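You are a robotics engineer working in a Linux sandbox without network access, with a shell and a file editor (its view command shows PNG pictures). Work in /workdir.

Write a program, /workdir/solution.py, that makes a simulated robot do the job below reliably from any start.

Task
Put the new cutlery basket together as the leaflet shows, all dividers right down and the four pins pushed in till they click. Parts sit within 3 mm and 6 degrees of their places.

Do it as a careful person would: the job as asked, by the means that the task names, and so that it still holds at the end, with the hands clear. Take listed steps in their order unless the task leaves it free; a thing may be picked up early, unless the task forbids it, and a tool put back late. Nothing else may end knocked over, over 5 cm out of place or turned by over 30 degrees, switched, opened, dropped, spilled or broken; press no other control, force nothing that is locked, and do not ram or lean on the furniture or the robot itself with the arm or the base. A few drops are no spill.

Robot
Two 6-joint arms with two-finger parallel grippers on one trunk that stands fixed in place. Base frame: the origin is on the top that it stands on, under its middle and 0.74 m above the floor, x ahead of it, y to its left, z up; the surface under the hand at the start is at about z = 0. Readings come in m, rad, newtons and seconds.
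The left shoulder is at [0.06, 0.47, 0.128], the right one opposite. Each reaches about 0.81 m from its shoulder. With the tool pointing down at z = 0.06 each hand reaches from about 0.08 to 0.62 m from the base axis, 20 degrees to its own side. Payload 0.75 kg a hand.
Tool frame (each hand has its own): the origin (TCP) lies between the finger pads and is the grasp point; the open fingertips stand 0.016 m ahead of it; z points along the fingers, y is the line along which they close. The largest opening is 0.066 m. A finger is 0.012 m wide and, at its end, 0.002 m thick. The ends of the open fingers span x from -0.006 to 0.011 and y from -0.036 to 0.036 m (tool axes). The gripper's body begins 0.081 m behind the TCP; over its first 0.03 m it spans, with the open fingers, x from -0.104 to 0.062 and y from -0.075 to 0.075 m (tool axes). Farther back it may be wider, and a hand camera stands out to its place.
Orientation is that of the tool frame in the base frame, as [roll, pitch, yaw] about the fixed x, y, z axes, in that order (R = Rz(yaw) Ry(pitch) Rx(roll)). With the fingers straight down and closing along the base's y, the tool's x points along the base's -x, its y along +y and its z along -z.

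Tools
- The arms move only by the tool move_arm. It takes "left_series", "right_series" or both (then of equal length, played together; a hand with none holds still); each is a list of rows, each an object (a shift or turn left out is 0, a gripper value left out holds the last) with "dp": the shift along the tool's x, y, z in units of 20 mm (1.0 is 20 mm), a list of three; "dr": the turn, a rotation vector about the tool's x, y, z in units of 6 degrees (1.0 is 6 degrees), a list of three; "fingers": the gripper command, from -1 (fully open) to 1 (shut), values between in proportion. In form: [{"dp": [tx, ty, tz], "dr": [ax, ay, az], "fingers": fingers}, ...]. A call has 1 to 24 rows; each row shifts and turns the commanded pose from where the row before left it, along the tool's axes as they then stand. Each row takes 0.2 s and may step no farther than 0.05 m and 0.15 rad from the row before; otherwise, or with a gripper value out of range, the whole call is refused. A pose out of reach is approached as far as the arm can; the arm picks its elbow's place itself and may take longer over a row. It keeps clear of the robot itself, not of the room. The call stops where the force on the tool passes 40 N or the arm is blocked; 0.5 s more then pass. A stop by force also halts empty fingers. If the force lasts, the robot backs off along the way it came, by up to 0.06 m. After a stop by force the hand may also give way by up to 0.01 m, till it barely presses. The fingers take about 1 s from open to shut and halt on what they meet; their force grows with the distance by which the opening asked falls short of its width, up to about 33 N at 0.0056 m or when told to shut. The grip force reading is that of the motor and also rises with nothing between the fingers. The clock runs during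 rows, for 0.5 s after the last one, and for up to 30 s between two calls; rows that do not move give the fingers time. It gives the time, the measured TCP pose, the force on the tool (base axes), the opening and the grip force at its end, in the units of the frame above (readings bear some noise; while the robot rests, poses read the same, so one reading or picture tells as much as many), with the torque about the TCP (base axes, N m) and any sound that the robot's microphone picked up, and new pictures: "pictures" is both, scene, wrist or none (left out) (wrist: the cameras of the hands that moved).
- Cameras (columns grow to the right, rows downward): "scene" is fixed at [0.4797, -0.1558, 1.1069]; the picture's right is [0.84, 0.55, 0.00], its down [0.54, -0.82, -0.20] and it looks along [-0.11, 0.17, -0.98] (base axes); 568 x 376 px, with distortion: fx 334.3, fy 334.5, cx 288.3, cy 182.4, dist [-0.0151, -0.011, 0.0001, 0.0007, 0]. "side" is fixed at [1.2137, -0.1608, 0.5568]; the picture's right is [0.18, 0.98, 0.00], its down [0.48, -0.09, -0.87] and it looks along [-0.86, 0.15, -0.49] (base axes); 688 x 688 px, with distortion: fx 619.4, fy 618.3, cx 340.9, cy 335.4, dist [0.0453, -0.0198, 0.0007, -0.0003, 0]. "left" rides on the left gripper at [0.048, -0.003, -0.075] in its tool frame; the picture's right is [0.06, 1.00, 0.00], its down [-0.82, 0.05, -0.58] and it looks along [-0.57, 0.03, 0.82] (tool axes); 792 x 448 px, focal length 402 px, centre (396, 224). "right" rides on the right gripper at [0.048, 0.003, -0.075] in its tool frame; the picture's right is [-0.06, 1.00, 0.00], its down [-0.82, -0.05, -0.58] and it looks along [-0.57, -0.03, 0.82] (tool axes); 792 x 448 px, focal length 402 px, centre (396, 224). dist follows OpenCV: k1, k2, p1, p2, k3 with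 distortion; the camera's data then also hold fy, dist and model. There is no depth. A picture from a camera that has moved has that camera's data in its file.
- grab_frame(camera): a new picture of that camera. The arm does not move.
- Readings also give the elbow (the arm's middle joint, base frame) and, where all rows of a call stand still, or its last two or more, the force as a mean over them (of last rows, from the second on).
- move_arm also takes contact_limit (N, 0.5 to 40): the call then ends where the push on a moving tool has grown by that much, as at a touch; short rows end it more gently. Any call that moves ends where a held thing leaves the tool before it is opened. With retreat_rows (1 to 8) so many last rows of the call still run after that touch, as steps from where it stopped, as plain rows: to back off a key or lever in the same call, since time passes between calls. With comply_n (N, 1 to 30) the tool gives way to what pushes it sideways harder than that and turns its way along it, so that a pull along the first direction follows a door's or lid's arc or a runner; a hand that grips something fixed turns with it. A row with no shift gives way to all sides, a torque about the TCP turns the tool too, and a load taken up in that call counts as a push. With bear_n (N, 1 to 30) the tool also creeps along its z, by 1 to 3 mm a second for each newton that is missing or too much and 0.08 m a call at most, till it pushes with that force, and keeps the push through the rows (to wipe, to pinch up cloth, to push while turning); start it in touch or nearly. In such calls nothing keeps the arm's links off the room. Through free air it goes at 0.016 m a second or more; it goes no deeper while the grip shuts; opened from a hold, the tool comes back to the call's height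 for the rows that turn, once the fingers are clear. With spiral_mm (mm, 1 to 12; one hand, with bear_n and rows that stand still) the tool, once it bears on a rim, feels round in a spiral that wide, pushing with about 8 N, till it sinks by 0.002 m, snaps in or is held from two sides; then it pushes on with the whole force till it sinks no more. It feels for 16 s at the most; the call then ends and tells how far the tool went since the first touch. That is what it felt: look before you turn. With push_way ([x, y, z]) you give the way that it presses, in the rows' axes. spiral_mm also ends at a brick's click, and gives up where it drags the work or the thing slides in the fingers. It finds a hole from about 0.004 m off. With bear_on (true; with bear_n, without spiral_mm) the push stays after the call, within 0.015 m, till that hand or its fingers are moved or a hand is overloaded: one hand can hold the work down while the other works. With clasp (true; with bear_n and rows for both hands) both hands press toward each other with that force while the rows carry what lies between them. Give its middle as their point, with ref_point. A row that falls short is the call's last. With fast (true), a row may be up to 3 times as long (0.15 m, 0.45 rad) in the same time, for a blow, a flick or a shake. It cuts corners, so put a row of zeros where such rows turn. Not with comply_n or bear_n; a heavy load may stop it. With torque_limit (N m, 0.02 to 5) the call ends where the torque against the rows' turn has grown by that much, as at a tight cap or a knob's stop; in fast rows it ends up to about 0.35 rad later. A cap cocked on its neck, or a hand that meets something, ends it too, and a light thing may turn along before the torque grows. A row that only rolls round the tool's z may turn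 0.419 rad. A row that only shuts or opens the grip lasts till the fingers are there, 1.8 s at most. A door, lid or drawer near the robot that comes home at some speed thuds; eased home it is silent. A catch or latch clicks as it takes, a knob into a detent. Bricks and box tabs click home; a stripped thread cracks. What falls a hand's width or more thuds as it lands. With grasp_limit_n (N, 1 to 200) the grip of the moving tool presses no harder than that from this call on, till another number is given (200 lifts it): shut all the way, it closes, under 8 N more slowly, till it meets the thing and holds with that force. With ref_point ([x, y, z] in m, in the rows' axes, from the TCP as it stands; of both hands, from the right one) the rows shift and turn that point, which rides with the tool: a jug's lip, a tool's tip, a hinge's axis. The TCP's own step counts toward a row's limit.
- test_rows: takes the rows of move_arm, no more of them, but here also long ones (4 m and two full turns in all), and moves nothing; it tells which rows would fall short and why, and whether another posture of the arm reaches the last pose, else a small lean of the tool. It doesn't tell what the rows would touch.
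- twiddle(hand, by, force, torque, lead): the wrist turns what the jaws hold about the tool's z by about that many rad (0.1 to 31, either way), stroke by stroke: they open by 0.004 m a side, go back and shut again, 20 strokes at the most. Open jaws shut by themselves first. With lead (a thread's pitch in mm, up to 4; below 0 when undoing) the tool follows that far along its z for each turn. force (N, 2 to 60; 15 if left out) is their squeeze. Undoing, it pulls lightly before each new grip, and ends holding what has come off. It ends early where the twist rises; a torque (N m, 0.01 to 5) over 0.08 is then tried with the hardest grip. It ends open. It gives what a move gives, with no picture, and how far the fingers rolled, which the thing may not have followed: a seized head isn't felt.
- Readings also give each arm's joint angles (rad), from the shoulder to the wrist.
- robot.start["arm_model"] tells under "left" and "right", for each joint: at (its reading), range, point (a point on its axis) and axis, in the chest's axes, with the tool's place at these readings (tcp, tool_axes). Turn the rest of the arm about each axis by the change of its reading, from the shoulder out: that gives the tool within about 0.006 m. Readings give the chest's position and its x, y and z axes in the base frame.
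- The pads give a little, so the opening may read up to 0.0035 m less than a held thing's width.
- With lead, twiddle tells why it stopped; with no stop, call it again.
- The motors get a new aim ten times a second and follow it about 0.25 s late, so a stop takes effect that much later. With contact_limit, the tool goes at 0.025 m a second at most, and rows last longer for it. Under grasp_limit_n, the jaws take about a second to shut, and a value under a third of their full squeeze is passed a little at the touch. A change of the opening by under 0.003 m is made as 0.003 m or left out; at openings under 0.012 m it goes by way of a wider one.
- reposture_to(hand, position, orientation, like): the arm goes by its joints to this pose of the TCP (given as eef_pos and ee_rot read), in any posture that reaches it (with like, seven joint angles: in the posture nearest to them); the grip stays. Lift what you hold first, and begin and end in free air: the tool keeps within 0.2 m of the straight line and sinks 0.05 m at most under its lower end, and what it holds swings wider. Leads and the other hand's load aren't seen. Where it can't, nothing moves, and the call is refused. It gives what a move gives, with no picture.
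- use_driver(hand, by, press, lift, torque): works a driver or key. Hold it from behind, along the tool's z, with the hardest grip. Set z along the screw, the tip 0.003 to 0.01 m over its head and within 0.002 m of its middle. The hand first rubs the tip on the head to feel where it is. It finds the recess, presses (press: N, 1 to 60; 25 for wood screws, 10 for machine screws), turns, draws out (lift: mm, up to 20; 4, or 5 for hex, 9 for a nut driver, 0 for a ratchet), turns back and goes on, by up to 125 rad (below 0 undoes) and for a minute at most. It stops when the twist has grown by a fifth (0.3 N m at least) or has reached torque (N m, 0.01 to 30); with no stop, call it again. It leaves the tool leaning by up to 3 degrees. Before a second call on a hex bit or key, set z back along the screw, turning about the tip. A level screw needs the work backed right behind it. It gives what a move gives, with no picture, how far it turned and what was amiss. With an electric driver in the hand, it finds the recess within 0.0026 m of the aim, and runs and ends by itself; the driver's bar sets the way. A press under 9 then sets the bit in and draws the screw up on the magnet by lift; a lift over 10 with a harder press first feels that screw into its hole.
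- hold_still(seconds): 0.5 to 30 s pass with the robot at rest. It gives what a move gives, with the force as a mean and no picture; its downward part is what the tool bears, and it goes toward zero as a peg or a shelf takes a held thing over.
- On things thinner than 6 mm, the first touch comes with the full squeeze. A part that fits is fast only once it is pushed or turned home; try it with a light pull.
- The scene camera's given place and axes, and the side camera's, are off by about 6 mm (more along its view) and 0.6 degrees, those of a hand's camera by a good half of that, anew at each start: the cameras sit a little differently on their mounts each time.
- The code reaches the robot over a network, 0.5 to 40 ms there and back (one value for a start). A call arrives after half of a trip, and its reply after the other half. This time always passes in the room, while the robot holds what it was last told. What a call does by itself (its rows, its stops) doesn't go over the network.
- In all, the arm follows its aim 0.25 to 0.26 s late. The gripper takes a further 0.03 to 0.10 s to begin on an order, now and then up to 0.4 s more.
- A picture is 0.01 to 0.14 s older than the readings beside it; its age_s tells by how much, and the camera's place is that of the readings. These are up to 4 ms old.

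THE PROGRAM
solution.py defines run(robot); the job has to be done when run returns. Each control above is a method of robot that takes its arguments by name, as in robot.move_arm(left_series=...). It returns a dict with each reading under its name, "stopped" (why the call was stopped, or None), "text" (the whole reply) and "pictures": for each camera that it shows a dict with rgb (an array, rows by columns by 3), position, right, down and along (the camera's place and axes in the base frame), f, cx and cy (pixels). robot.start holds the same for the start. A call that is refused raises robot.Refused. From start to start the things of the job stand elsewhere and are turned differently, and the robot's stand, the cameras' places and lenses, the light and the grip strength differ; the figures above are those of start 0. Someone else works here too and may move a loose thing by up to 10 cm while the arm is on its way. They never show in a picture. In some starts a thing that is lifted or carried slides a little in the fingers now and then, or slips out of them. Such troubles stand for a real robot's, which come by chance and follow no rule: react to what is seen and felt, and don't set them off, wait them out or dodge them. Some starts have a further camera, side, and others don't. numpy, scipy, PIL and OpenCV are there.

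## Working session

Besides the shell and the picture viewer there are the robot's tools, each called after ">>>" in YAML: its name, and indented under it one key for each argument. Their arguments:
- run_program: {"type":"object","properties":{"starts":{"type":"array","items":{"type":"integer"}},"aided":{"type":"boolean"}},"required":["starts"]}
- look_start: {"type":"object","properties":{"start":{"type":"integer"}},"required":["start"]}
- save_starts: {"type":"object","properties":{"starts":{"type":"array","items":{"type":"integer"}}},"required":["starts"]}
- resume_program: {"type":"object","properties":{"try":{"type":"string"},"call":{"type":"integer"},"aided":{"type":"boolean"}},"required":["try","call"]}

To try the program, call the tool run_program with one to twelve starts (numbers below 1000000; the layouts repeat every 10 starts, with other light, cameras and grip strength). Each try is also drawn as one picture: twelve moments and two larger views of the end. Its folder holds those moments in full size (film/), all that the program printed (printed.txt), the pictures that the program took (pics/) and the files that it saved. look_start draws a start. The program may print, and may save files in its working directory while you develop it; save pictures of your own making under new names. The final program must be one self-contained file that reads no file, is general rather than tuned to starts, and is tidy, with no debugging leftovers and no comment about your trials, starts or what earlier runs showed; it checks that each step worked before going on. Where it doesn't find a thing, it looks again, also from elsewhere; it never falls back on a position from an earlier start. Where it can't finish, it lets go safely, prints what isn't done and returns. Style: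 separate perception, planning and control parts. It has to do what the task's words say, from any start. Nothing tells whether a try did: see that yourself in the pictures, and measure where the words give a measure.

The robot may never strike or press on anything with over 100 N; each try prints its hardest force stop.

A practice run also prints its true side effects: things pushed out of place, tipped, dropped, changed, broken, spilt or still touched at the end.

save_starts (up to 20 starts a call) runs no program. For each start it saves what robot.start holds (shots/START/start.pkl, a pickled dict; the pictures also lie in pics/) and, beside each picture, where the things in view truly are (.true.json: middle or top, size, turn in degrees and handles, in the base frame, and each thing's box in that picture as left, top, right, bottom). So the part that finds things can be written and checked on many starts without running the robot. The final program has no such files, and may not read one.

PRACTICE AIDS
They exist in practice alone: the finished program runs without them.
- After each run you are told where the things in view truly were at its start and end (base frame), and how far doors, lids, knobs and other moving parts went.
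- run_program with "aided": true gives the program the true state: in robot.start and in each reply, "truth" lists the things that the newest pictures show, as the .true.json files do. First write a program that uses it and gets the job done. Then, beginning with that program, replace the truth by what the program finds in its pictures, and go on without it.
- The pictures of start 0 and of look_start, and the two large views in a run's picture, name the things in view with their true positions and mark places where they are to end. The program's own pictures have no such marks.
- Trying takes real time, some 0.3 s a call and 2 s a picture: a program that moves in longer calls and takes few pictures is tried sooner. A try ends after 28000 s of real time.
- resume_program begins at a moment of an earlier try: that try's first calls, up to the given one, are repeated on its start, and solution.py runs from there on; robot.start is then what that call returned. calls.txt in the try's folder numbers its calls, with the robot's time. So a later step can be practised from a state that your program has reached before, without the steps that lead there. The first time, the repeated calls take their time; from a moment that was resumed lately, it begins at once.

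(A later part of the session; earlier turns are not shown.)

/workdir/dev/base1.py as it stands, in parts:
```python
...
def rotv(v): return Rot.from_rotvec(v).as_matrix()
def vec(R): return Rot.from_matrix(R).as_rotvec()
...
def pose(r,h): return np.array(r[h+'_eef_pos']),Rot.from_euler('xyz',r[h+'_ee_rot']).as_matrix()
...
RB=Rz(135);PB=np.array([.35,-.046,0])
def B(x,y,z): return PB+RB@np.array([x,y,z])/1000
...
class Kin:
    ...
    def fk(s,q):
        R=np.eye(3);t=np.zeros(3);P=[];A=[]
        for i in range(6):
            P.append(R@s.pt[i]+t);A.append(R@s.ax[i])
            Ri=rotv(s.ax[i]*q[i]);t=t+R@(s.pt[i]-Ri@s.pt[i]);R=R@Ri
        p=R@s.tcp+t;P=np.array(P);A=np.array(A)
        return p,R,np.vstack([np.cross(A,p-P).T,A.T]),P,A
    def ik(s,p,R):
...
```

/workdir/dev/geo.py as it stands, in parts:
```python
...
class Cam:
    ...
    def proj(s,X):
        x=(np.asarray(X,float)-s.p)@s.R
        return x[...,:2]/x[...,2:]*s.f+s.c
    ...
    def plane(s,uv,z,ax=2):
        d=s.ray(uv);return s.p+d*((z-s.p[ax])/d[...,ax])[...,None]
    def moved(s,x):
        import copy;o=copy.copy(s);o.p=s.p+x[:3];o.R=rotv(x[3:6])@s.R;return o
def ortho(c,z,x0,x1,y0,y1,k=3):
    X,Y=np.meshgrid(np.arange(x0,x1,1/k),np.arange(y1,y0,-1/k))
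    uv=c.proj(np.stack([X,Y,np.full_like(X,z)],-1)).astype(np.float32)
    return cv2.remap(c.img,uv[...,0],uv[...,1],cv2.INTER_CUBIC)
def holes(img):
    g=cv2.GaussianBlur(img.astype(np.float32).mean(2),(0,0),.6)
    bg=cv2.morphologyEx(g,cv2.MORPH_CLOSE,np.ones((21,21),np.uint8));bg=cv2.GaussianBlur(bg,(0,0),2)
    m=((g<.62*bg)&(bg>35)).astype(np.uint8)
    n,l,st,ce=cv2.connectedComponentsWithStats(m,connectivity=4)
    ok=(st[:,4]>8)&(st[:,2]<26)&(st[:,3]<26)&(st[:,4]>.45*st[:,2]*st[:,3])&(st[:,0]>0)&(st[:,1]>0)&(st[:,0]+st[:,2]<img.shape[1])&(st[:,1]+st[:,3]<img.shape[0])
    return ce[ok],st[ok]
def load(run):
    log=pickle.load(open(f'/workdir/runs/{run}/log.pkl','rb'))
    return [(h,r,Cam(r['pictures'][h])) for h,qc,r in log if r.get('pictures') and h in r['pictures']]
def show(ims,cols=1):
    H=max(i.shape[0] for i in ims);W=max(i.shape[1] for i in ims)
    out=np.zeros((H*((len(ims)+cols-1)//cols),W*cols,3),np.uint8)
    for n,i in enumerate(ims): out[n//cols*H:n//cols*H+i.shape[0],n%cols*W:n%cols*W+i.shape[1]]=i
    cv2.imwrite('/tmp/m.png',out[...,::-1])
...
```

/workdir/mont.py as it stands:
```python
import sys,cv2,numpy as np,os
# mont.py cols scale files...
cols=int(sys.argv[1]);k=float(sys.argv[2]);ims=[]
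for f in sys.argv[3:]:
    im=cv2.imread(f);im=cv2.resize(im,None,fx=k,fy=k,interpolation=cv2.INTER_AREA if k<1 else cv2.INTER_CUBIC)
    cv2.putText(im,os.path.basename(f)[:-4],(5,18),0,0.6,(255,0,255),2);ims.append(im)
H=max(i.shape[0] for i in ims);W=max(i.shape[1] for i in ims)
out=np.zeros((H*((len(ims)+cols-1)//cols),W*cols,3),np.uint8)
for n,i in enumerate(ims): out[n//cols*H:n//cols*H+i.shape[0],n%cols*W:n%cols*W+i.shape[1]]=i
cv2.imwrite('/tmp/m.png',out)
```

View /tmp/m.png

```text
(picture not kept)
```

```bash
cd /workdir
cat >> dev/geo.py <<'E'
def lattice(c,z=15,pitch=12):
    ce,st=holes(c.img)
    if len(ce)<12: return None
    P=c.plane(ce,z)[:,:2]/pitch
    best=None
    d=P[:,None]-P[None]
    nb=sum((np.linalg.norm(d-np.array(o),axis=2)<.3).any(1).astype(int) for o in [(1,0),(-1,0),(0,1),(0,-1),(1,1),(-1,1),(1,-1),(-1,-1)])
    for s in np.argsort(-nb)[:5]:
        if nb[s]<5: break
        G=P-P[s]
        for rad in (1.5,2.5,4,6,9,13,20,30,30):
            I=np.round(G);m=(np.linalg.norm(G-I,axis=1)<(.3 if rad<3 else .15 if rad<25 else .08))&(np.abs(I).max(1)<rad)
            if m.sum()<5: break
            H,_=cv2.findHomography(ce[m],I[m])
            if H is None: break
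            G=cv2.perspectiveTransform(ce[None],H)[0]
        else:
            if best is None or m.sum()>len(best[0]): best=(ce[m],I[m]+np.round(P[s]-[0,.5])+[0,.5])
    return best
def pnp(c,uv,X):
    r=least_squares(lambda x:(c.moved(x).proj(X)-uv).ravel(),np.zeros(6),loss='soft_l1',f_scale=.5,x_scale=[1,1,1,.005,.005,.005])
    return c.moved(r.x),r.x,np.sqrt(np.mean(r.fun**2))
def ring(x,y,z,r,n=48):
    a=np.linspace(0,2*np.pi,n+1);return np.stack([x+r*np.cos(a),y+r*np.sin(a),np.full(n+1,z)],1)
def draw(im,c,L,col=(255,0,255),k=1):
    for P in L:
        P=np.array(P,float)
        if len(P)<10: P=np.concatenate([np.linspace(a,b,20) for a,b in zip(P,P[1:])])
        ok=((P-c.p)@c.R)[:,2]>20
        if ok.sum()>1: cv2.polylines(im,[np.clip(((c.proj(P[ok])+.5)*k-.5)*16,-1e6,1e6).astype(np.int32)],False,col,1,cv2.LINE_AA,4)
    return im
E
python3 -c "
import sys;sys.path.insert(0,'dev')
from geo import *
D=load('003_start1')
for i,(h,r,c) in enumerate(D):
    b=lattice(c)
    if b is None or len(b[0])<25: continue
    uv,I=b;X=np.c_[I*12,np.full(len(I),15)]
    c2,x,e=pnp(c,uv,X)
    print(i,h,len(uv),I.min(0),I.max(0),np.round(x[:3],1),np.round(np.degrees(x[3:]),2),round(e,2))
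"
```

```text
0 left 255 [-11.   -5.5] [ 8.  11.5] [-14.2  28.3   2.6] [-5.19 -1.95 -1.31] 0.26
1 left 199 [-11.   -6.5] [ 1.  10.5] [-14.9  18.6   1.6] [-5.25 -1.68 -0.86] 0.24
2 left 296 [-10.  -21.5] [ 9.  10.5] [-1.9 18.8  0.9] [-5.21 -1.51 -1.69] 0.35
3 left 168 [-8.  -2.5] [10.  10.5] [-5.  19.3  3.8] [-5.35 -0.99 -1.75] 0.34
4 left 115 [ -7.  -13.5] [12.   1.5] [-1.2  9.3 -5.2] [-4.87 -1.17 -1.85] 0.26
5 left 86 [  2.  -12.5] [21.   8.5] [-3.8 10.1  0.6] [-5.24 -0.33 -1.9 ] 0.44
6 left 124 [-9.  -6.5] [8.  9.5] [-13.9   4.3   1.8] [-4.74 -2.39 -2.75] 0.26
7 left 129 [-10.   -7.5] [7.  9.5] [-36.5  19.3  -2.3] [-3.88 -2.52 -4.3 ] 0.26
8 left 66 [ 0.  -4.5] [20.   6.5] [-17.9  19.4   1. ] [-4.71 -1.77 -2.32] 0.22
9 left 60 [-11.   -7.5] [8.  8.5] [-14.2  16.4   1.7] [-4.5  -3.09 -2.38] 0.67
11 left 80 [-19.   -8.5] [-7.   9.5] [-37.7  19.4  -2.3] [-4.51 -2.92 -2.62] 0.24
12 left 190 [-11.  -19.5] [ 6.  10.5] [-13.4  14.7   2.9] [-4.86 -2.16 -2.4 ] 0.17
13 left 200 [-9.  -6.5] [10.  10.5] [-2.4 13.4  3.2] [-5.31 -0.93 -1.83] 0.2
14 left 60 [  0.  -10.5] [10.   8.5] [-0.9  1.1  1.8] [-5.07 -0.93 -2.99] 0.27
19 left 239 [-10.   -6.5] [ 9.  10.5] [-2.5 16.1  1.8] [-5.53 -1.04 -2.38] 0.24
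22 left 218 [-10.   -5.5] [ 8.  10.5] [-4.2 15.9  5.2] [-5.35 -1.26 -1.69] 0.2
23 left 86 [-11.   -2.5] [5.  8.5] [-60.3  35.3   4.1] [-4.79 -2.72 -1.7 ] 0.15
24 left 34 [-11.  -21.5] [23.   9.5] [-60.7  10.9   1.9] [-4.63 -2.62 -1.77] 0.47
28 left 79 [-10.   -3.5] [10.   7.5] [-60.5  22.7   4.7] [-4.7  -2.86 -1.76] 0.18
29 right 231 [-11.   -8.5] [9.  4.5] [-14.6  -7.6   3. ] [ 1.26 -1.26 -0.39] 0.16
30 right 62 [-10.   -8.5] [ 1.  -0.5] [-3.9  2.9  2.8] [ 1.4  -0.95 -0.68] 0.32
32 right 90 [-10.   -8.5] [10.   8.5] [-7.   1.   3.3] [ 1.77 -0.63 -0.29] 0.26
36 right 75 [-12.  -13.5] [2.  4.5] [-4.1  3.   5.2] [ 1.51 -0.39 -0.94] 0.37
37 right 204 [-10.   -7.5] [13.   3.5] [-5.2  1.8  3. ] [ 1.56 -0.21 -0.81] 0.2
38 right 134 [-11.   -7.5] [10.   0.5] [-4.7  0.9  2.6] [ 1.6  -0.15 -0.87] 0.28
39 right 193 [-3.  -8.5] [17.   8.5] [6.4 0.9 2.9] [ 1.76  0.41 -0.82] 0.25
40 right 168 [-19.   -8.5] [ 2.  24.5] [-6.1 -1.8  3.1] [ 1.57 -0.45 -0.68] 0.41
41 right 110 [-23.   -8.5] [7.  8.5] [-3.9  1.2  3. ] [ 1.59 -0.4  -1.01] 0.29
44 right 266 [-10.   -8.5] [12.   6.5] [  7.  -11.2   3.7] [ 1.59 -0.13 -0.78] 0.25
45 right 202 [-10.   -8.5] [11.   6.5] [ -4.7 -10.9   3.5] [ 1.62 -0.08 -0.81] 0.23
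46 right 182 [-10.   -8.5] [11.   6.5] [ -4.7 -11.1   3.7] [ 1.59 -0.08 -0.84] 0.25
47 right 162 [-10.   -8.5] [11.   6.5] [ -4.7 -11.1   3.7] [ 1.62 -0.07 -0.85] 0.26
48 right 154 [-11.   -8.5] [11.   6.5] [ -4.6 -10.9   3.7] [ 1.63 -0.09 -0.81] 0.25
49 right 270 [-12.  -20.5] [11.   6.5] [ -4.7 -10.9   3.8] [ 1.64 -0.09 -0.79] 0.26
```

```bash
cd /workdir; cat >> dev/geo.py <<'E'
def fix(c,zf=15):
    b=lattice(c,zf)
    if b is None or len(b[0])<25: return None
    uv,I=b;c2,x,e=pnp(c,uv,np.c_[I*12,np.full(len(I),zf)])
    g=cv2.GaussianBlur(c.img.astype(np.float32).mean(2),(0,0),1.0)
    t=np.linspace(-1,1,60);S=[]
    for sx in range(-6,7):
        for sy in range(-6,7):
            o=np.array([sx,sy,0])*12.;J=I+[sx,sy];sc=[]
            out=((np.abs(J[:,0])>11)|(np.abs(J[:,1])>8.6)).sum()
            for s in (-1,1):
                for P,n in ((np.c_[t*120,0*t+s*105,0*t+72],np.array([0,1,0])),(np.c_[0*t+s*135,t*90,0*t+72],np.array([1,0,0]))):
                    v=[]
                    ok=((P-o-c2.p)@c2.R)[:,2]>20
                    for k in (-4,0,4):
                        u=c2.proj(P+k*n-o).astype(np.float32);ok&=(u[:,0]>0)&(u[:,0]<791)&(u[:,1]>0)&(u[:,1]<447)
                        v.append(cv2.remap(g,u[None,:,0],u[None,:,1],cv2.INTER_LINEAR)[0])
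                    sc.append(np.clip(v[1]-np.maximum(v[0],v[2]),-10,30)[ok].sum())
            S.append((sum(sc)-30*out,sx,sy))
    S.sort(reverse=True)
    return c2.moved(np.array([S[0][1]*12,S[0][2]*12,0,0,0,0.])),S[0][0],S[1][0]
def grid(o,x0,x1,y0,y1,k,step=10):
    o=o.copy()
    for x in np.arange(np.ceil(x0/step)*step,x1,step):
        u=int(round((x-x0)*k));o[::4,min(u,o.shape[1]-1)]=(255,0,255);cv2.putText(o,'%g'%x,(u+2,10),0,.35,(255,255,0),1)
    for y in np.arange(np.ceil(y0/step)*step,y1,step):
        v=min(int(round((y1-y)*k)),o.shape[0]-1);o[v,::4]=(255,0,255);cv2.putText(o,'%g'%y,(0,v-2),0,.35,(255,255,0),1)
    return o
def og(c,z,x0,x1,y0,y1,k,step=10): return grid(ortho(c,z,x0,x1,y0,y1,k),x0,x1,y0,y1,k,step)
E
python3 -c "
import sys;sys.path.insert(0,'dev')
from geo import *
D=load('003_start1');F={}
for i,(h,r,c) in enumerate(D):
    b=fix(c)
    if b is None: continue
    F[i]=b[0]
    print(i,h,np.round(b[0].p-c.p,1),np.round(np.degrees(vec(b[0].R@c.R.T)),2),int(b[1]),int(b[2]),np.round(b[0].p))
pickle.dump(F,open('/tmp/F3.pkl','wb'))
show([og(F[6],72,105,155,-125,-75,10,5),og(F[0],72,105,155,-125,-75,10,5),og(F[7],72,105,155,-125,-75,10,5),og(F[0],72,105,155,-75,-25,10,5),og(F[6],72,40,90,-125,-75,10,5),og(F[38],72,-25,25,-125,-75,10,5)],3)
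"
```

```text
0 left [-2.2 -7.7  2.6] [-5.19 -1.95 -1.31] 3804 1481 [205. -65. 267.]
1 left [-2.9 -5.4  1.6] [-5.25 -1.68 -0.86] 2414 2122 [104.  -7. 230.]
2 left [22.1 -5.2  0.9] [-5.21 -1.51 -1.69] 687 562 [156.  -6. 184.]
3 left [-5.  -4.7  3.8] [-5.35 -0.99 -1.75] 868 523 [ 87. -55. 184.]
4 left [-1.2 21.3 -5.2] [-4.87 -1.17 -1.85] 558 402 [ 86.  68. 174.]
5 left [-3.8 -1.9  0.6] [-5.24 -0.33 -1.9 ] 1161 1019 [ 49. -24. 175.]
6 left [-37.9  -7.7   1.8] [-4.74 -2.39 -2.75] 891 857 [ 142. -108.  175.]
7 left [-48.5 -28.7  -2.3] [-3.88 -2.52 -4.3 ] -70 -103 [ 142. -186.  139.]
8 left [-5.9  7.4  1. ] [-4.71 -1.77 -2.32] 346 331 [  99. -136.  203.]
9 left [-14.2 -19.6   1.7] [-4.5  -3.09 -2.38] -48 -80 [ 138. -179.  201.]
11 left [ -1.7 -40.6  -2.3] [-4.51 -2.92 -2.62] 139 74 [ 118. -201.  190.]
12 left [10.6 -9.3  2.9] [-4.86 -2.16 -2.4 ] 1209 1070 [ 258. -108.  223.]
13 left [ -2.4 -10.6   3.2] [-5.31 -0.93 -1.83] 1503 1498 [344. -37. 274.]
14 left [-48.9 -10.9   1.8] [-5.07 -0.93 -2.99] 190 45 [301. -39. 187.]
19 left [21.5 -7.9  1.8] [-5.53 -1.04 -2.38] 815 787 [231. -26. 234.]
22 left [-4.2 -8.1  5.2] [-5.35 -1.26 -1.69] 2484 1342 [228. -72. 276.]
23 left [-24.3 -36.7   4.1] [-4.79 -2.72 -1.7 ] 428 363 [ 374. -181.  277.]
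24 left [-24.7 -37.1   1.9] [-4.63 -2.62 -1.77] 275 178 [ 374. -183.  275.]
28 left [-24.5 -37.3   4.7] [-4.7  -2.86 -1.76] 402 366 [ 375. -184.  277.]
29 right [-2.6 16.4  3. ] [ 1.26 -1.26 -0.39] 2761 2719 [-252.  284.  383.]
30 right [56.1 38.9  2.8] [ 1.4  -0.95 -0.68] 752 684 [-191.  125.  259.]
32 right [-19.    1.    3.3] [ 1.77 -0.63 -0.29] 1539 1529 [-304.    6.  179.]
36 right [-4.1  3.   5.2] [ 1.51 -0.39 -0.94] 979 691 [-201.  112.  226.]
37 right [-5.2  1.8  3. ] [ 1.56 -0.21 -0.81] 2328 1341 [ -5.  93. 226.]
38 right [ 7.3 24.9  2.6] [ 1.6  -0.15 -0.87] -16 -102 [  8.  59. 166.]
39 right [-5.6  0.9  2.9] [ 1.76  0.41 -0.82] 532 398 [-55.   5. 177.]
40 right [-6.1 -1.8  3.1] [ 1.57 -0.45 -0.68] 1532 1229 [ 41.  -5. 174.]
41 right [-3.9  1.2  3. ] [ 1.59 -0.4  -1.01] 1700 1246 [-129.  147.  179.]
44 right [-5.   0.8  3.7] [ 1.59 -0.13 -0.78] 1653 600 [ -3. 103. 215.]
45 right [-4.7  1.1  3.5] [ 1.62 -0.08 -0.81] 1470 745 [ -4. 104. 216.]
46 right [-4.7  0.9  3.7] [ 1.59 -0.08 -0.84] 1168 620 [ -4. 105. 216.]
47 right [-4.7  0.9  3.7] [ 1.62 -0.07 -0.85] 1204 959 [ -4. 105. 216.]
48 right [-4.6  1.1  3.7] [ 1.63 -0.09 -0.81] 1332 1249 [ -4. 105. 215.]
49 right [-4.7  1.1  3.8] [ 1.64 -0.09 -0.79] 1148 516 [ -4. 105. 215.]
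```

View /tmp/m.png

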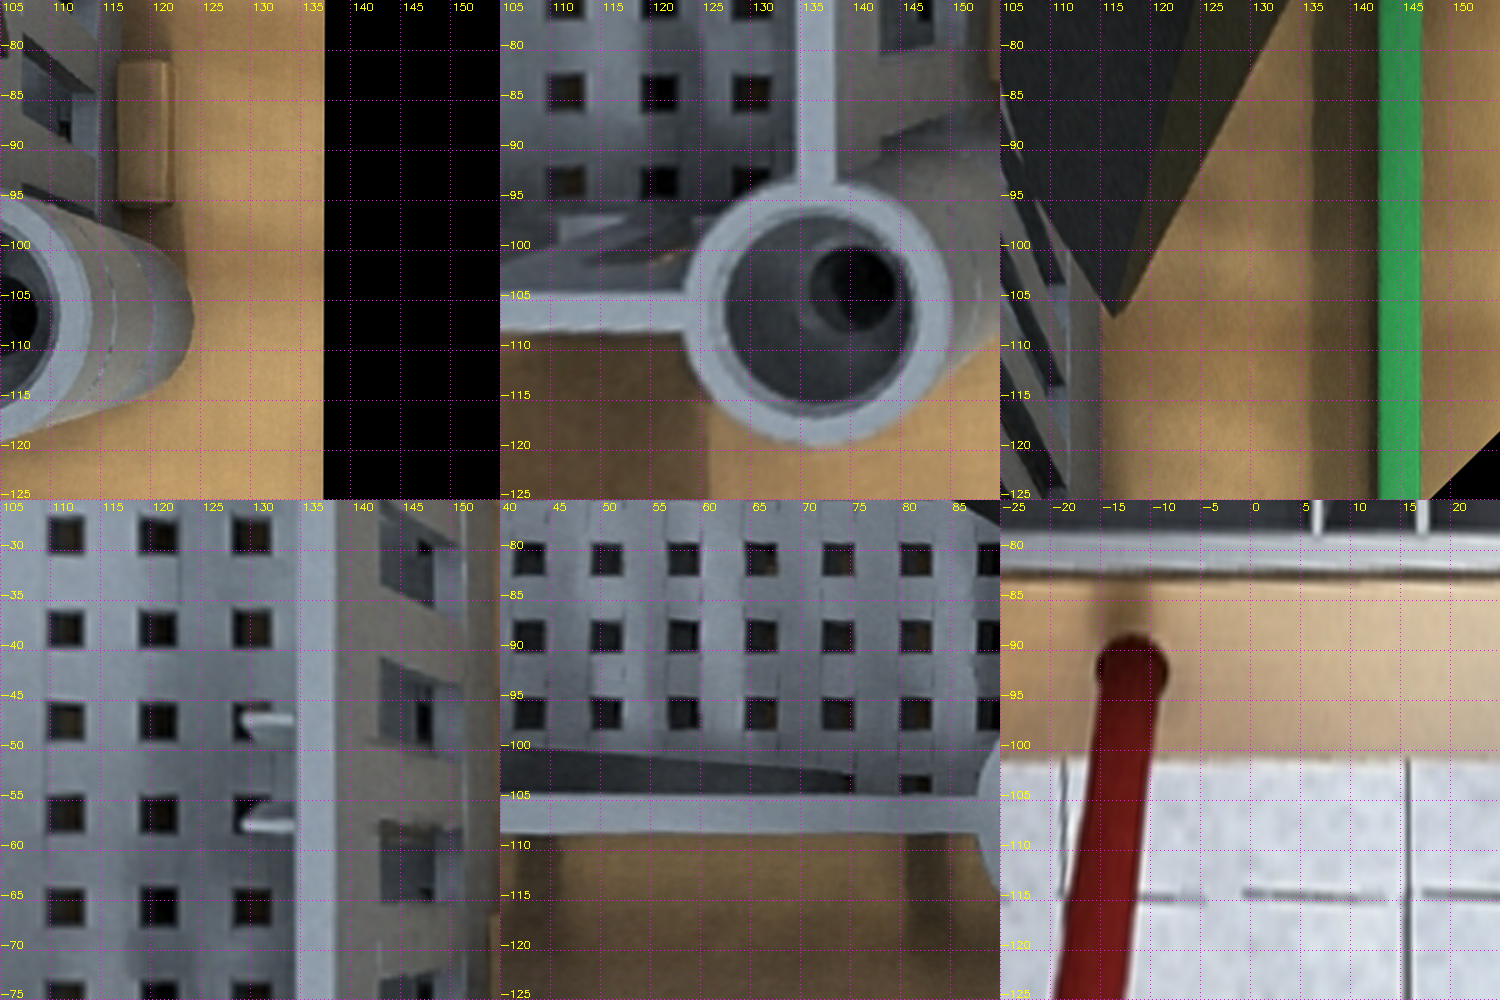

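```bash
cd /workdir; cat >> dev/geo.py <<'E'
def camtool(r,h):
    p,R=pose(r,h);c=r['pictures'][h]
    Rc=Rot.from_matrix(np.array([c['right'],c['down'],c['along']]).T).as_matrix()
    return R.T@(np.array(c['position'])-p),R.T@Rc
def grav(k,q):
    p,R,J,P,A=k.fk(q)
    pts=[(P[1]+P[2])/2,(P[2]+P[4])/2,P[4]+(p-P[4])*.4];m=[.8,.7,.9];first=[1,2,5]
    t=np.zeros(6)
    for x,mm,f in zip(pts,m,first):
        for j in range(f+1): t[j]+=np.cross(x-P[j],[0,0,-9.81*mm])@A[j]
    return t
def model(h,r,x):
    k=Kin(h);q=k.ik(*pose(r,h));tc,Rc=camtool(r,h);g=grav(k,q)
    p,R=k.fk(q+x[:6]+x[12:18]*g+x[18:24]*np.tanh(g/.1))[:2]
    return RB.T@(p+R@(tc+x[6:9])-PB)*1000,RB.T@R@rotv(x[9:12])@Rc
SIG=np.r_[[.02,.02,.02,.05,.05,.05],[.003]*3,[.005]*3,[.003]*6,[.005]*6]
def calib(h,obs,zsig=1,verbose=True):
    # obs: list of (r,cam with lattice ambiguity)
    x=np.zeros(24)
    for it,w in enumerate((0,.2,1,1)):
        T=[]
        for r,c in obs:
            p,R=model(h,r,x);T.append(c.moved(np.r_[np.round((p-c.p)[:2]/12)*12,0,0,0,0]))
        def f(x):
            o=[]
            for (r,_),c in zip(obs,T):
                p,R=model(h,r,x);o.append(np.r_[(p-c.p)*[w,w,1/zsig],vec(R@c.R.T)/.003])
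            return np.r_[np.ravel(o),x/SIG]
        s=least_squares(f,x,loss='soft_l1',x_scale=SIG);x=s.x
    if verbose:
        print('off',np.degrees(x[:6]).round(2),'he',(x[6:9]*1000).round(1),np.degrees(x[9:12]).round(2),'comp',x[12:18]*1000,'play',x[18:]*1000)
        for (r,_),c in zip(obs,T):
            p,R=model(h,r,x);print((p-c.p).round(1),np.degrees(vec(R@c.R.T)).round(2))
    return x,T
E
python3 -c "
import sys;sys.path.insert(0,'dev')
from geo import *
D=load('003_start1');F=pickle.load(open('/tmp/F3.pkl','rb'));G={}
for h in ('left','right'):
    I=[i for i in F if D[i][0]==h and i not in (24,28,46,47,48,49,9)]
    x,T=calib(h,[(D[i][1],F[i]) for i in I])
    for i,d in enumerate(D):
        if d[0]==h:
            c=d[2].moved(np.zeros(6));c.p,c.R=model(h,d[1],x);G[i]=c
    G.update(zip(I,T));print(I)
pickle.dump(G,open('/tmp/G3.pkl','wb'))
F=G
show([og(F[6],72,110,160,-130,-80,10,5),og(F[0],72,110,160,-130,-80,10,5),og(F[7],72,110,160,-130,-80,10,5),og(F[41],72,-160,-110,80,130,10,5),og(F[6],72,40,90,-130,-80,10,5),og(F[38],72,-25,25,-130,-80,10,5)],3)
"
```

```text
off [ 0.63  1.41 -0.72 -4.52  3.04 -0.72] he [ 1.2  1.2 -0.7] [-0.05  0.37  0.  ] comp [-0.     -0.5011 -4.7361  0.0021 -0.5436  0.    ] play [ 0.      0.9884 -0.6725  0.5768  2.8314  0.    ]
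[ 1.5 -0.  -0.8] [-0.03  0.11 -0.02]
[ 3.8 -1.5 -2. ] [-0.07  0.23  0.03]
[ 2.1 -1.7 -0.9] [ 0.08  0.11 -0.1 ]
[ 1.  -0.4 -0.2] [-0.07  0.04 -0.13]
[ 2.9 -0.5 -0. ] [ 0.18  0.11 -0.04]
[ 0.2  0.1 -0.4] [ 0.13 -0.29 -0.12]
[ 1.4 -0.2 -0.3] [0.05 0.01 0.16]
[-0.8 -0.6  0.6] [ 0.14  0.02 -0.43]
[1.2 1.2 0.8] [-0.22  0.03  0.03]
[ 1.7 -1.1  0.3] [-0.33 -0.1   0.22]
[ 0.1  0.9 -0.1] [ 0.03 -0.12  0.07]
[-0.9  2.8  0.2] [0.03 0.14 0.09]
[-2.4  2.7  0.8] [ 0.02 -0.07 -0.02]
[-1.1  0.3 -0.3] [-0.03  0.12 -0.04]
[ 0.3  0.8 -0.3] [-0.06  0.06  0.14]
[-0.6  2.9  2.8] [ 0.05 -0.09  0.15]
[0, 1, 2, 3, 4, 5, 6, 7, 8, 11, 12, 13, 14, 19, 22, 23]
off [ 0.29 -0.16 -0.25  0.27  1.76  1.06] he [-0.7  4.1 -1. ] [-0.08  0.22 -0.01] comp [-0.      0.542  -0.5626  0.0757  0.1027 -0.    ] play [-0.     -0.1713 -0.267   1.8113 -0.5303  0.    ]
[-1.  -2.5  0.6] [-0.02  0.08  0.04]
[ 0.4 -1.5  0.4] [ 0.06 -0.04  0.08]
[ 1.7  4.6 -0.7] [-0.09  0.04 -0.02]
[ 0.2 -1.8 -1.6] [-0.02 -0.4   0.18]
[0.3 0.8 0.4] [ 0.06 -0.01 -0.07]
[0.2 1.6 0.5] [ 0.05 -0.08 -0.03]
[-2.8 -5.  -0.2] [-0.21 -0.14 -0.01]
[-4.   0.2 -1. ] [-0.18  0.28 -0.16]
[-0.6 -0.1  0.9] [-0.01 -0.    0.11]
[0.1 1.5 0.1] [ 0.06  0.12 -0.06]
[-0.2  1.1  0.3] [ 0.03  0.07 -0.03]
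[29, 30, 32, 36, 37, 38, 39, 40, 41, 44, 45]
```

View /tmp/m.png

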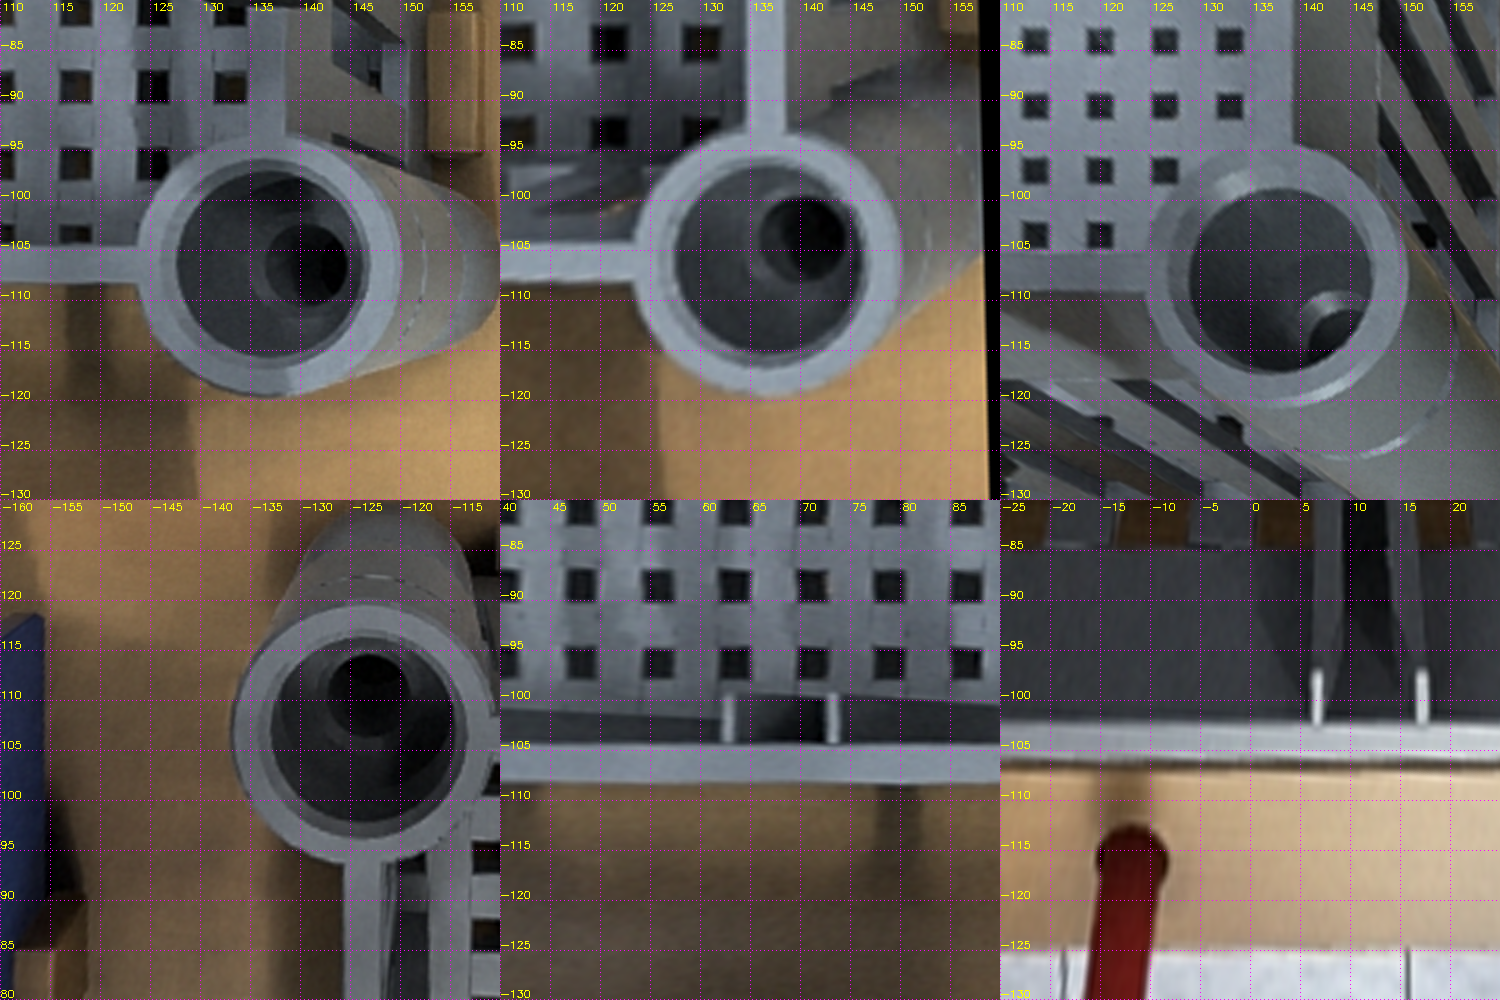

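```bash
cd /workdir; cat >> dev/geo.py <<'E'
def samp(ch,uv): 
    uv=uv.astype(np.float32);return cv2.remap(ch,uv[...,0],uv[...,1],cv2.INTER_LINEAR,borderMode=cv2.BORDER_REPLICATE)
def fingermask(c):
    m=np.zeros(c.img.shape[:2],np.uint8)
    g=cv2.blur(c.img.max(2),(3,3));m=(g<62).astype(np.uint8);m[:120]=0
    m=cv2.morphologyEx(m,cv2.MORPH_OPEN,np.ones((9,9),np.uint8))
    n,l,st,_=cv2.connectedComponentsWithStats(m)
    return cv2.dilate((np.isin(l,[i for i in range(1,n) if st[i,4]>8000])).astype(np.uint8),np.ones((15,15),np.uint8))
def edges(c,ch,X,T,N,rng,thr,mask=None):
    u=c.proj(X);t=c.proj(X+T*.5)-u;n=np.c_[-t[:,1],t[:,0]];n/=np.linalg.norm(n,axis=1)[:,None]+1e-9
    n*=np.sign(((c.proj(X+N*.5)-u)*n).sum(1))[:,None]
    s=np.arange(-rng-1,rng+1.01,.5);P=samp(ch,u[:,None]+s[None,:,None]*n[:,None])
    g=P[:,2:]-P[:,:-2];s=s[1:-1];i=np.argmax(g[:,1:-1],1)+1;a=np.arange(len(u))
    d=s[i]+.25*(g[a,i-1]-g[a,i+1])/(g[a,i-1]-2*g[a,i]+g[a,i+1]-1e-6)
    ok=(g[a,i]>thr)&(g[a,i]>=g[a,i-1])&(g[a,i]>=g[a,i+1])&(((X-c.p)@c.R)[:,2]>20)&(u>rng+1).all(1)&(u<np.array(ch.shape[::-1])-rng-2).all(1)
    if mask is not None: ok&=samp(mask,u[None])[0]==0
    return ok,u+d[:,None]*n,n
E
cat > dev/b1.py <<'E'
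from geo import *
D=load('003_start1');G=pickle.load(open('/tmp/G3.pkl','rb'))
for i in G:
    if D[i][0]=='right': G[i]=G[i].moved(np.array([-12,0,0,0,0,0.]))
I=[0,1,2,3,4,5,6,7,8,12,13,19,22,29,36,37,38,39,40,41,44]
names='px py zf wx wy wt sx sy ro ri'.split();g0=np.array([12,12,15,135,105,2,135,105,13.5,10.6])
def geom(g):
    px,py,zf,wx,wy,wt,sx,sy,ro,ri=g;X=[];T=[];N=[]
    t=np.linspace(-1,1,40)
    for s in (-1,1):
        for e in (-1,1):
            X.append(np.c_[t*115,0*t+s*wy+e*wt,0*t+72]);T.append(np.tile([1,0,0],(40,1)));N.append(np.tile([0,-e,0],(40,1)))
            X.append(np.c_[0*t+s*wx+e*wt,t*85,0*t+72]);T.append(np.tile([0,1,0],(40,1)));N.append(np.tile([-e,0,0],(40,1)))
            a=np.linspace(0,2*np.pi,40,endpoint=False);u=np.c_[np.cos(a),np.sin(a),0*a];v=np.c_[-np.sin(a),np.cos(a),0*a]
            for r,sg in ((ro,-1),(ri,1)):
                X.append(np.array([s*sx,e*sy,72])+u*r);T.append(v);N.append(sg*u)
    return map(lambda z:np.concatenate(z).astype(float),(X,T,N))
H={}
for i in I:
    c=G[i];ce,_=holes(c.img);P=c.plane(ce,15)[:,:2]/12;J=np.round(P-[0,.5])+[0,.5];m=(np.abs(P-J).max(1)<.07)&(np.abs(J[:,0])<10.1)&(np.abs(J[:,1])<7.6)
    H[i]=(ce[m],J[m])
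g=g0.copy();cams={i:G[i] for i in I}
CH={i:cv2.GaussianBlur(G[i].img.min(2).astype(np.float32),(0,0),.8) for i in I};M={i:fingermask(G[i]) for i in I}
for rng in (7,5,3,2):
    X,T,N=geom(g);E={i:edges(cams[i],CH[i],X,T,N,rng,4,M[i]) for i in I}
    def f(x):
        gg=x[:10];X,_,_=geom(gg);o=[[(gg[6]-135)*100,(gg[7]-105)*100]]
        for n,i in enumerate(I):
            c=cams[i].moved(x[10+6*n:16+6*n]);ok,u,nn=E[i]
            o.append(((c.proj(X[ok])-u[ok])*nn[ok]).sum(1));uv,J=H[i]
            o.append((c.proj(np.c_[J*gg[:2],np.full(len(J),gg[2])])-uv).ravel())
        return np.concatenate(o)
    s=least_squares(f,np.r_[g,np.zeros(6*len(I))],loss='cauchy',f_scale=.5,x_scale='jac',max_nfev=15);g=s.x[:10]
    cams={i:cams[i].moved(s.x[10+6*n:16+6*n]) for n,i in enumerate(I)}
    print(dict(zip(names,g.round(3).tolist())),np.median(np.abs(s.fun)))
for h in ('left','right'):
    II=[i for i in I if D[i][0]==h]
    def f(x):
        o=[]
        for i in II:
            p,R=model(h,D[i][1],x);c=cams[i];o.append(np.r_[(p-c.p),vec(R@c.R.T)/.003])
        return np.r_[np.ravel(o),x/SIG]
    s=least_squares(f,np.zeros(24),loss='soft_l1',x_scale=SIG);x=s.x
    print('off',np.degrees(x[:6]).round(2),'he',(x[6:9]*1000).round(1),np.degrees(x[9:12]).round(2),'comp',x[12:18]*1000,'play',x[18:]*1000)
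    print(s.fun[:-24].reshape(-1,6).std(0)*[1,1,1,.17,.17,.17])
    for i,d in enumerate(D):
        if d[0]==h:
            c=d[2].moved(np.zeros(6));c.p,c.R=model(h,d[1],x);G[i]=c
G.update(cams);pickle.dump(G,open('/tmp/G3b.pkl','wb'))
E
cd dev; time python3 b1.py
```

```text
{'px': 11.9, 'py': 11.853, 'zf': 16.933, 'wx': 134.938, 'wy': 104.929, 'wt': 1.933, 'sx': 135.012, 'sy': 104.938, 'ro': 13.285, 'ri': 9.582} 0.11982198269407718
{'px': 11.898, 'py': 11.85, 'zf': 16.976, 'wx': 134.927, 'wy': 104.932, 'wt': 1.93, 'sx': 135.01, 'sy': 105.0, 'ro': 13.362, 'ri': 9.654} 0.11883067749420206
{'px': 11.898, 'py': 11.85, 'zf': 16.975, 'wx': 134.917, 'wy': 104.926, 'wt': 1.929, 'sx': 135.0, 'sy': 105.0, 'ro': 13.357, 'ri': 9.622} 0.11850405321703761
{'px': 11.896, 'py': 11.849, 'zf': 16.992, 'wx': 134.901, 'wy': 104.929, 'wt': 1.928, 'sx': 135.0, 'sy': 105.0, 'ro': 13.362, 'ri': 9.567} 0.118919640079298
off [ 0.66  2.06 -1.66 -4.63  2.73 -0.59] he [ 0.2  0.6 -2.6] [-0.05  0.37  0.  ] comp [ 0.     -1.3147 -0.7466 -0.0276  0.1539 -0.    ] play [-0.      1.12   -1.0506 -0.1064  1.2967  0.    ]
[0.7287 1.3028 0.9774 0.0849 0.0875 0.1042]
off [-0.75  1.02 -0.85  0.37  2.04 -0.03] he [-0.9  0.7 -1.4] [-0.12  0.19 -0.01] comp [-0.     -1.5246  0.0924 -0.0977 -0.2319 -0.    ] play [-0.      0.8415 -0.7525 -2.1666 -0.3552  0.    ]
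[0.5304 3.8211 0.6064 0.1172 0.0679 0.0738]
real	0m18.078s
user	0m28.274s
sys	0m0.276s
```

```bash
cd /workdir/dev; cat > b2.py <<'E'
from geo import *
D=load('003_start1');G=pickle.load(open('/tmp/G3b.pkl','rb'))
for i in [29,36,37,38,39,40,41,44]: print(i,(G[i].p-D[i][2].p).round(1),G[i].p.round())
def ov(c,ax,val,a0,a1,z0,z1,k=10,step=5):
    A,Z=np.meshgrid(np.arange(a0,a1,1/k),np.arange(z1,z0,-1/k));V=np.full_like(A,val)
    uv=c.proj(np.stack([V,A,Z] if ax==0 else [A,V,Z],-1)).astype(np.float32)
    o=cv2.remap(c.img,uv[...,0],uv[...,1],cv2.INTER_CUBIC)
    return grid((255*(o/255.)**.7).astype(np.uint8),a0,a1,z0,z1,k,step)
if __name__=='__main__':
    show([og(G[6],72,40,90,-130,-80,10,5),og(G[0],72,110,160,-80,-30,10,5),og(G[41],72,-95,-45,80,130,10,5),ov(G[38],1,-98,-25,25,10,80),ov(G[39],0,128,-25,25,10,80),ov(G[3],1,98,42,92,10,80)],3)
E
python3 b2.py
```

```text
29 [-1.7  0.7  1.1] [-251.  269.  381.]
36 [-3.4 -0.6  2.6] [-200.  109.  223.]
37 [-5.  -0.2  3.5] [ -4.  91. 226.]
38 [-4.8  0.   3.5] [ -4.  34. 167.]
39 [-5.5 12.7  2.8] [-55.  17. 177.]
40 [-6.1 -1.4  3. ] [ 41.  -5. 174.]
41 [-3.2 -0.6  3.6] [-129.  146.  180.]
44 [-4.8 -1.2  4.1] [ -3. 101. 215.]
```

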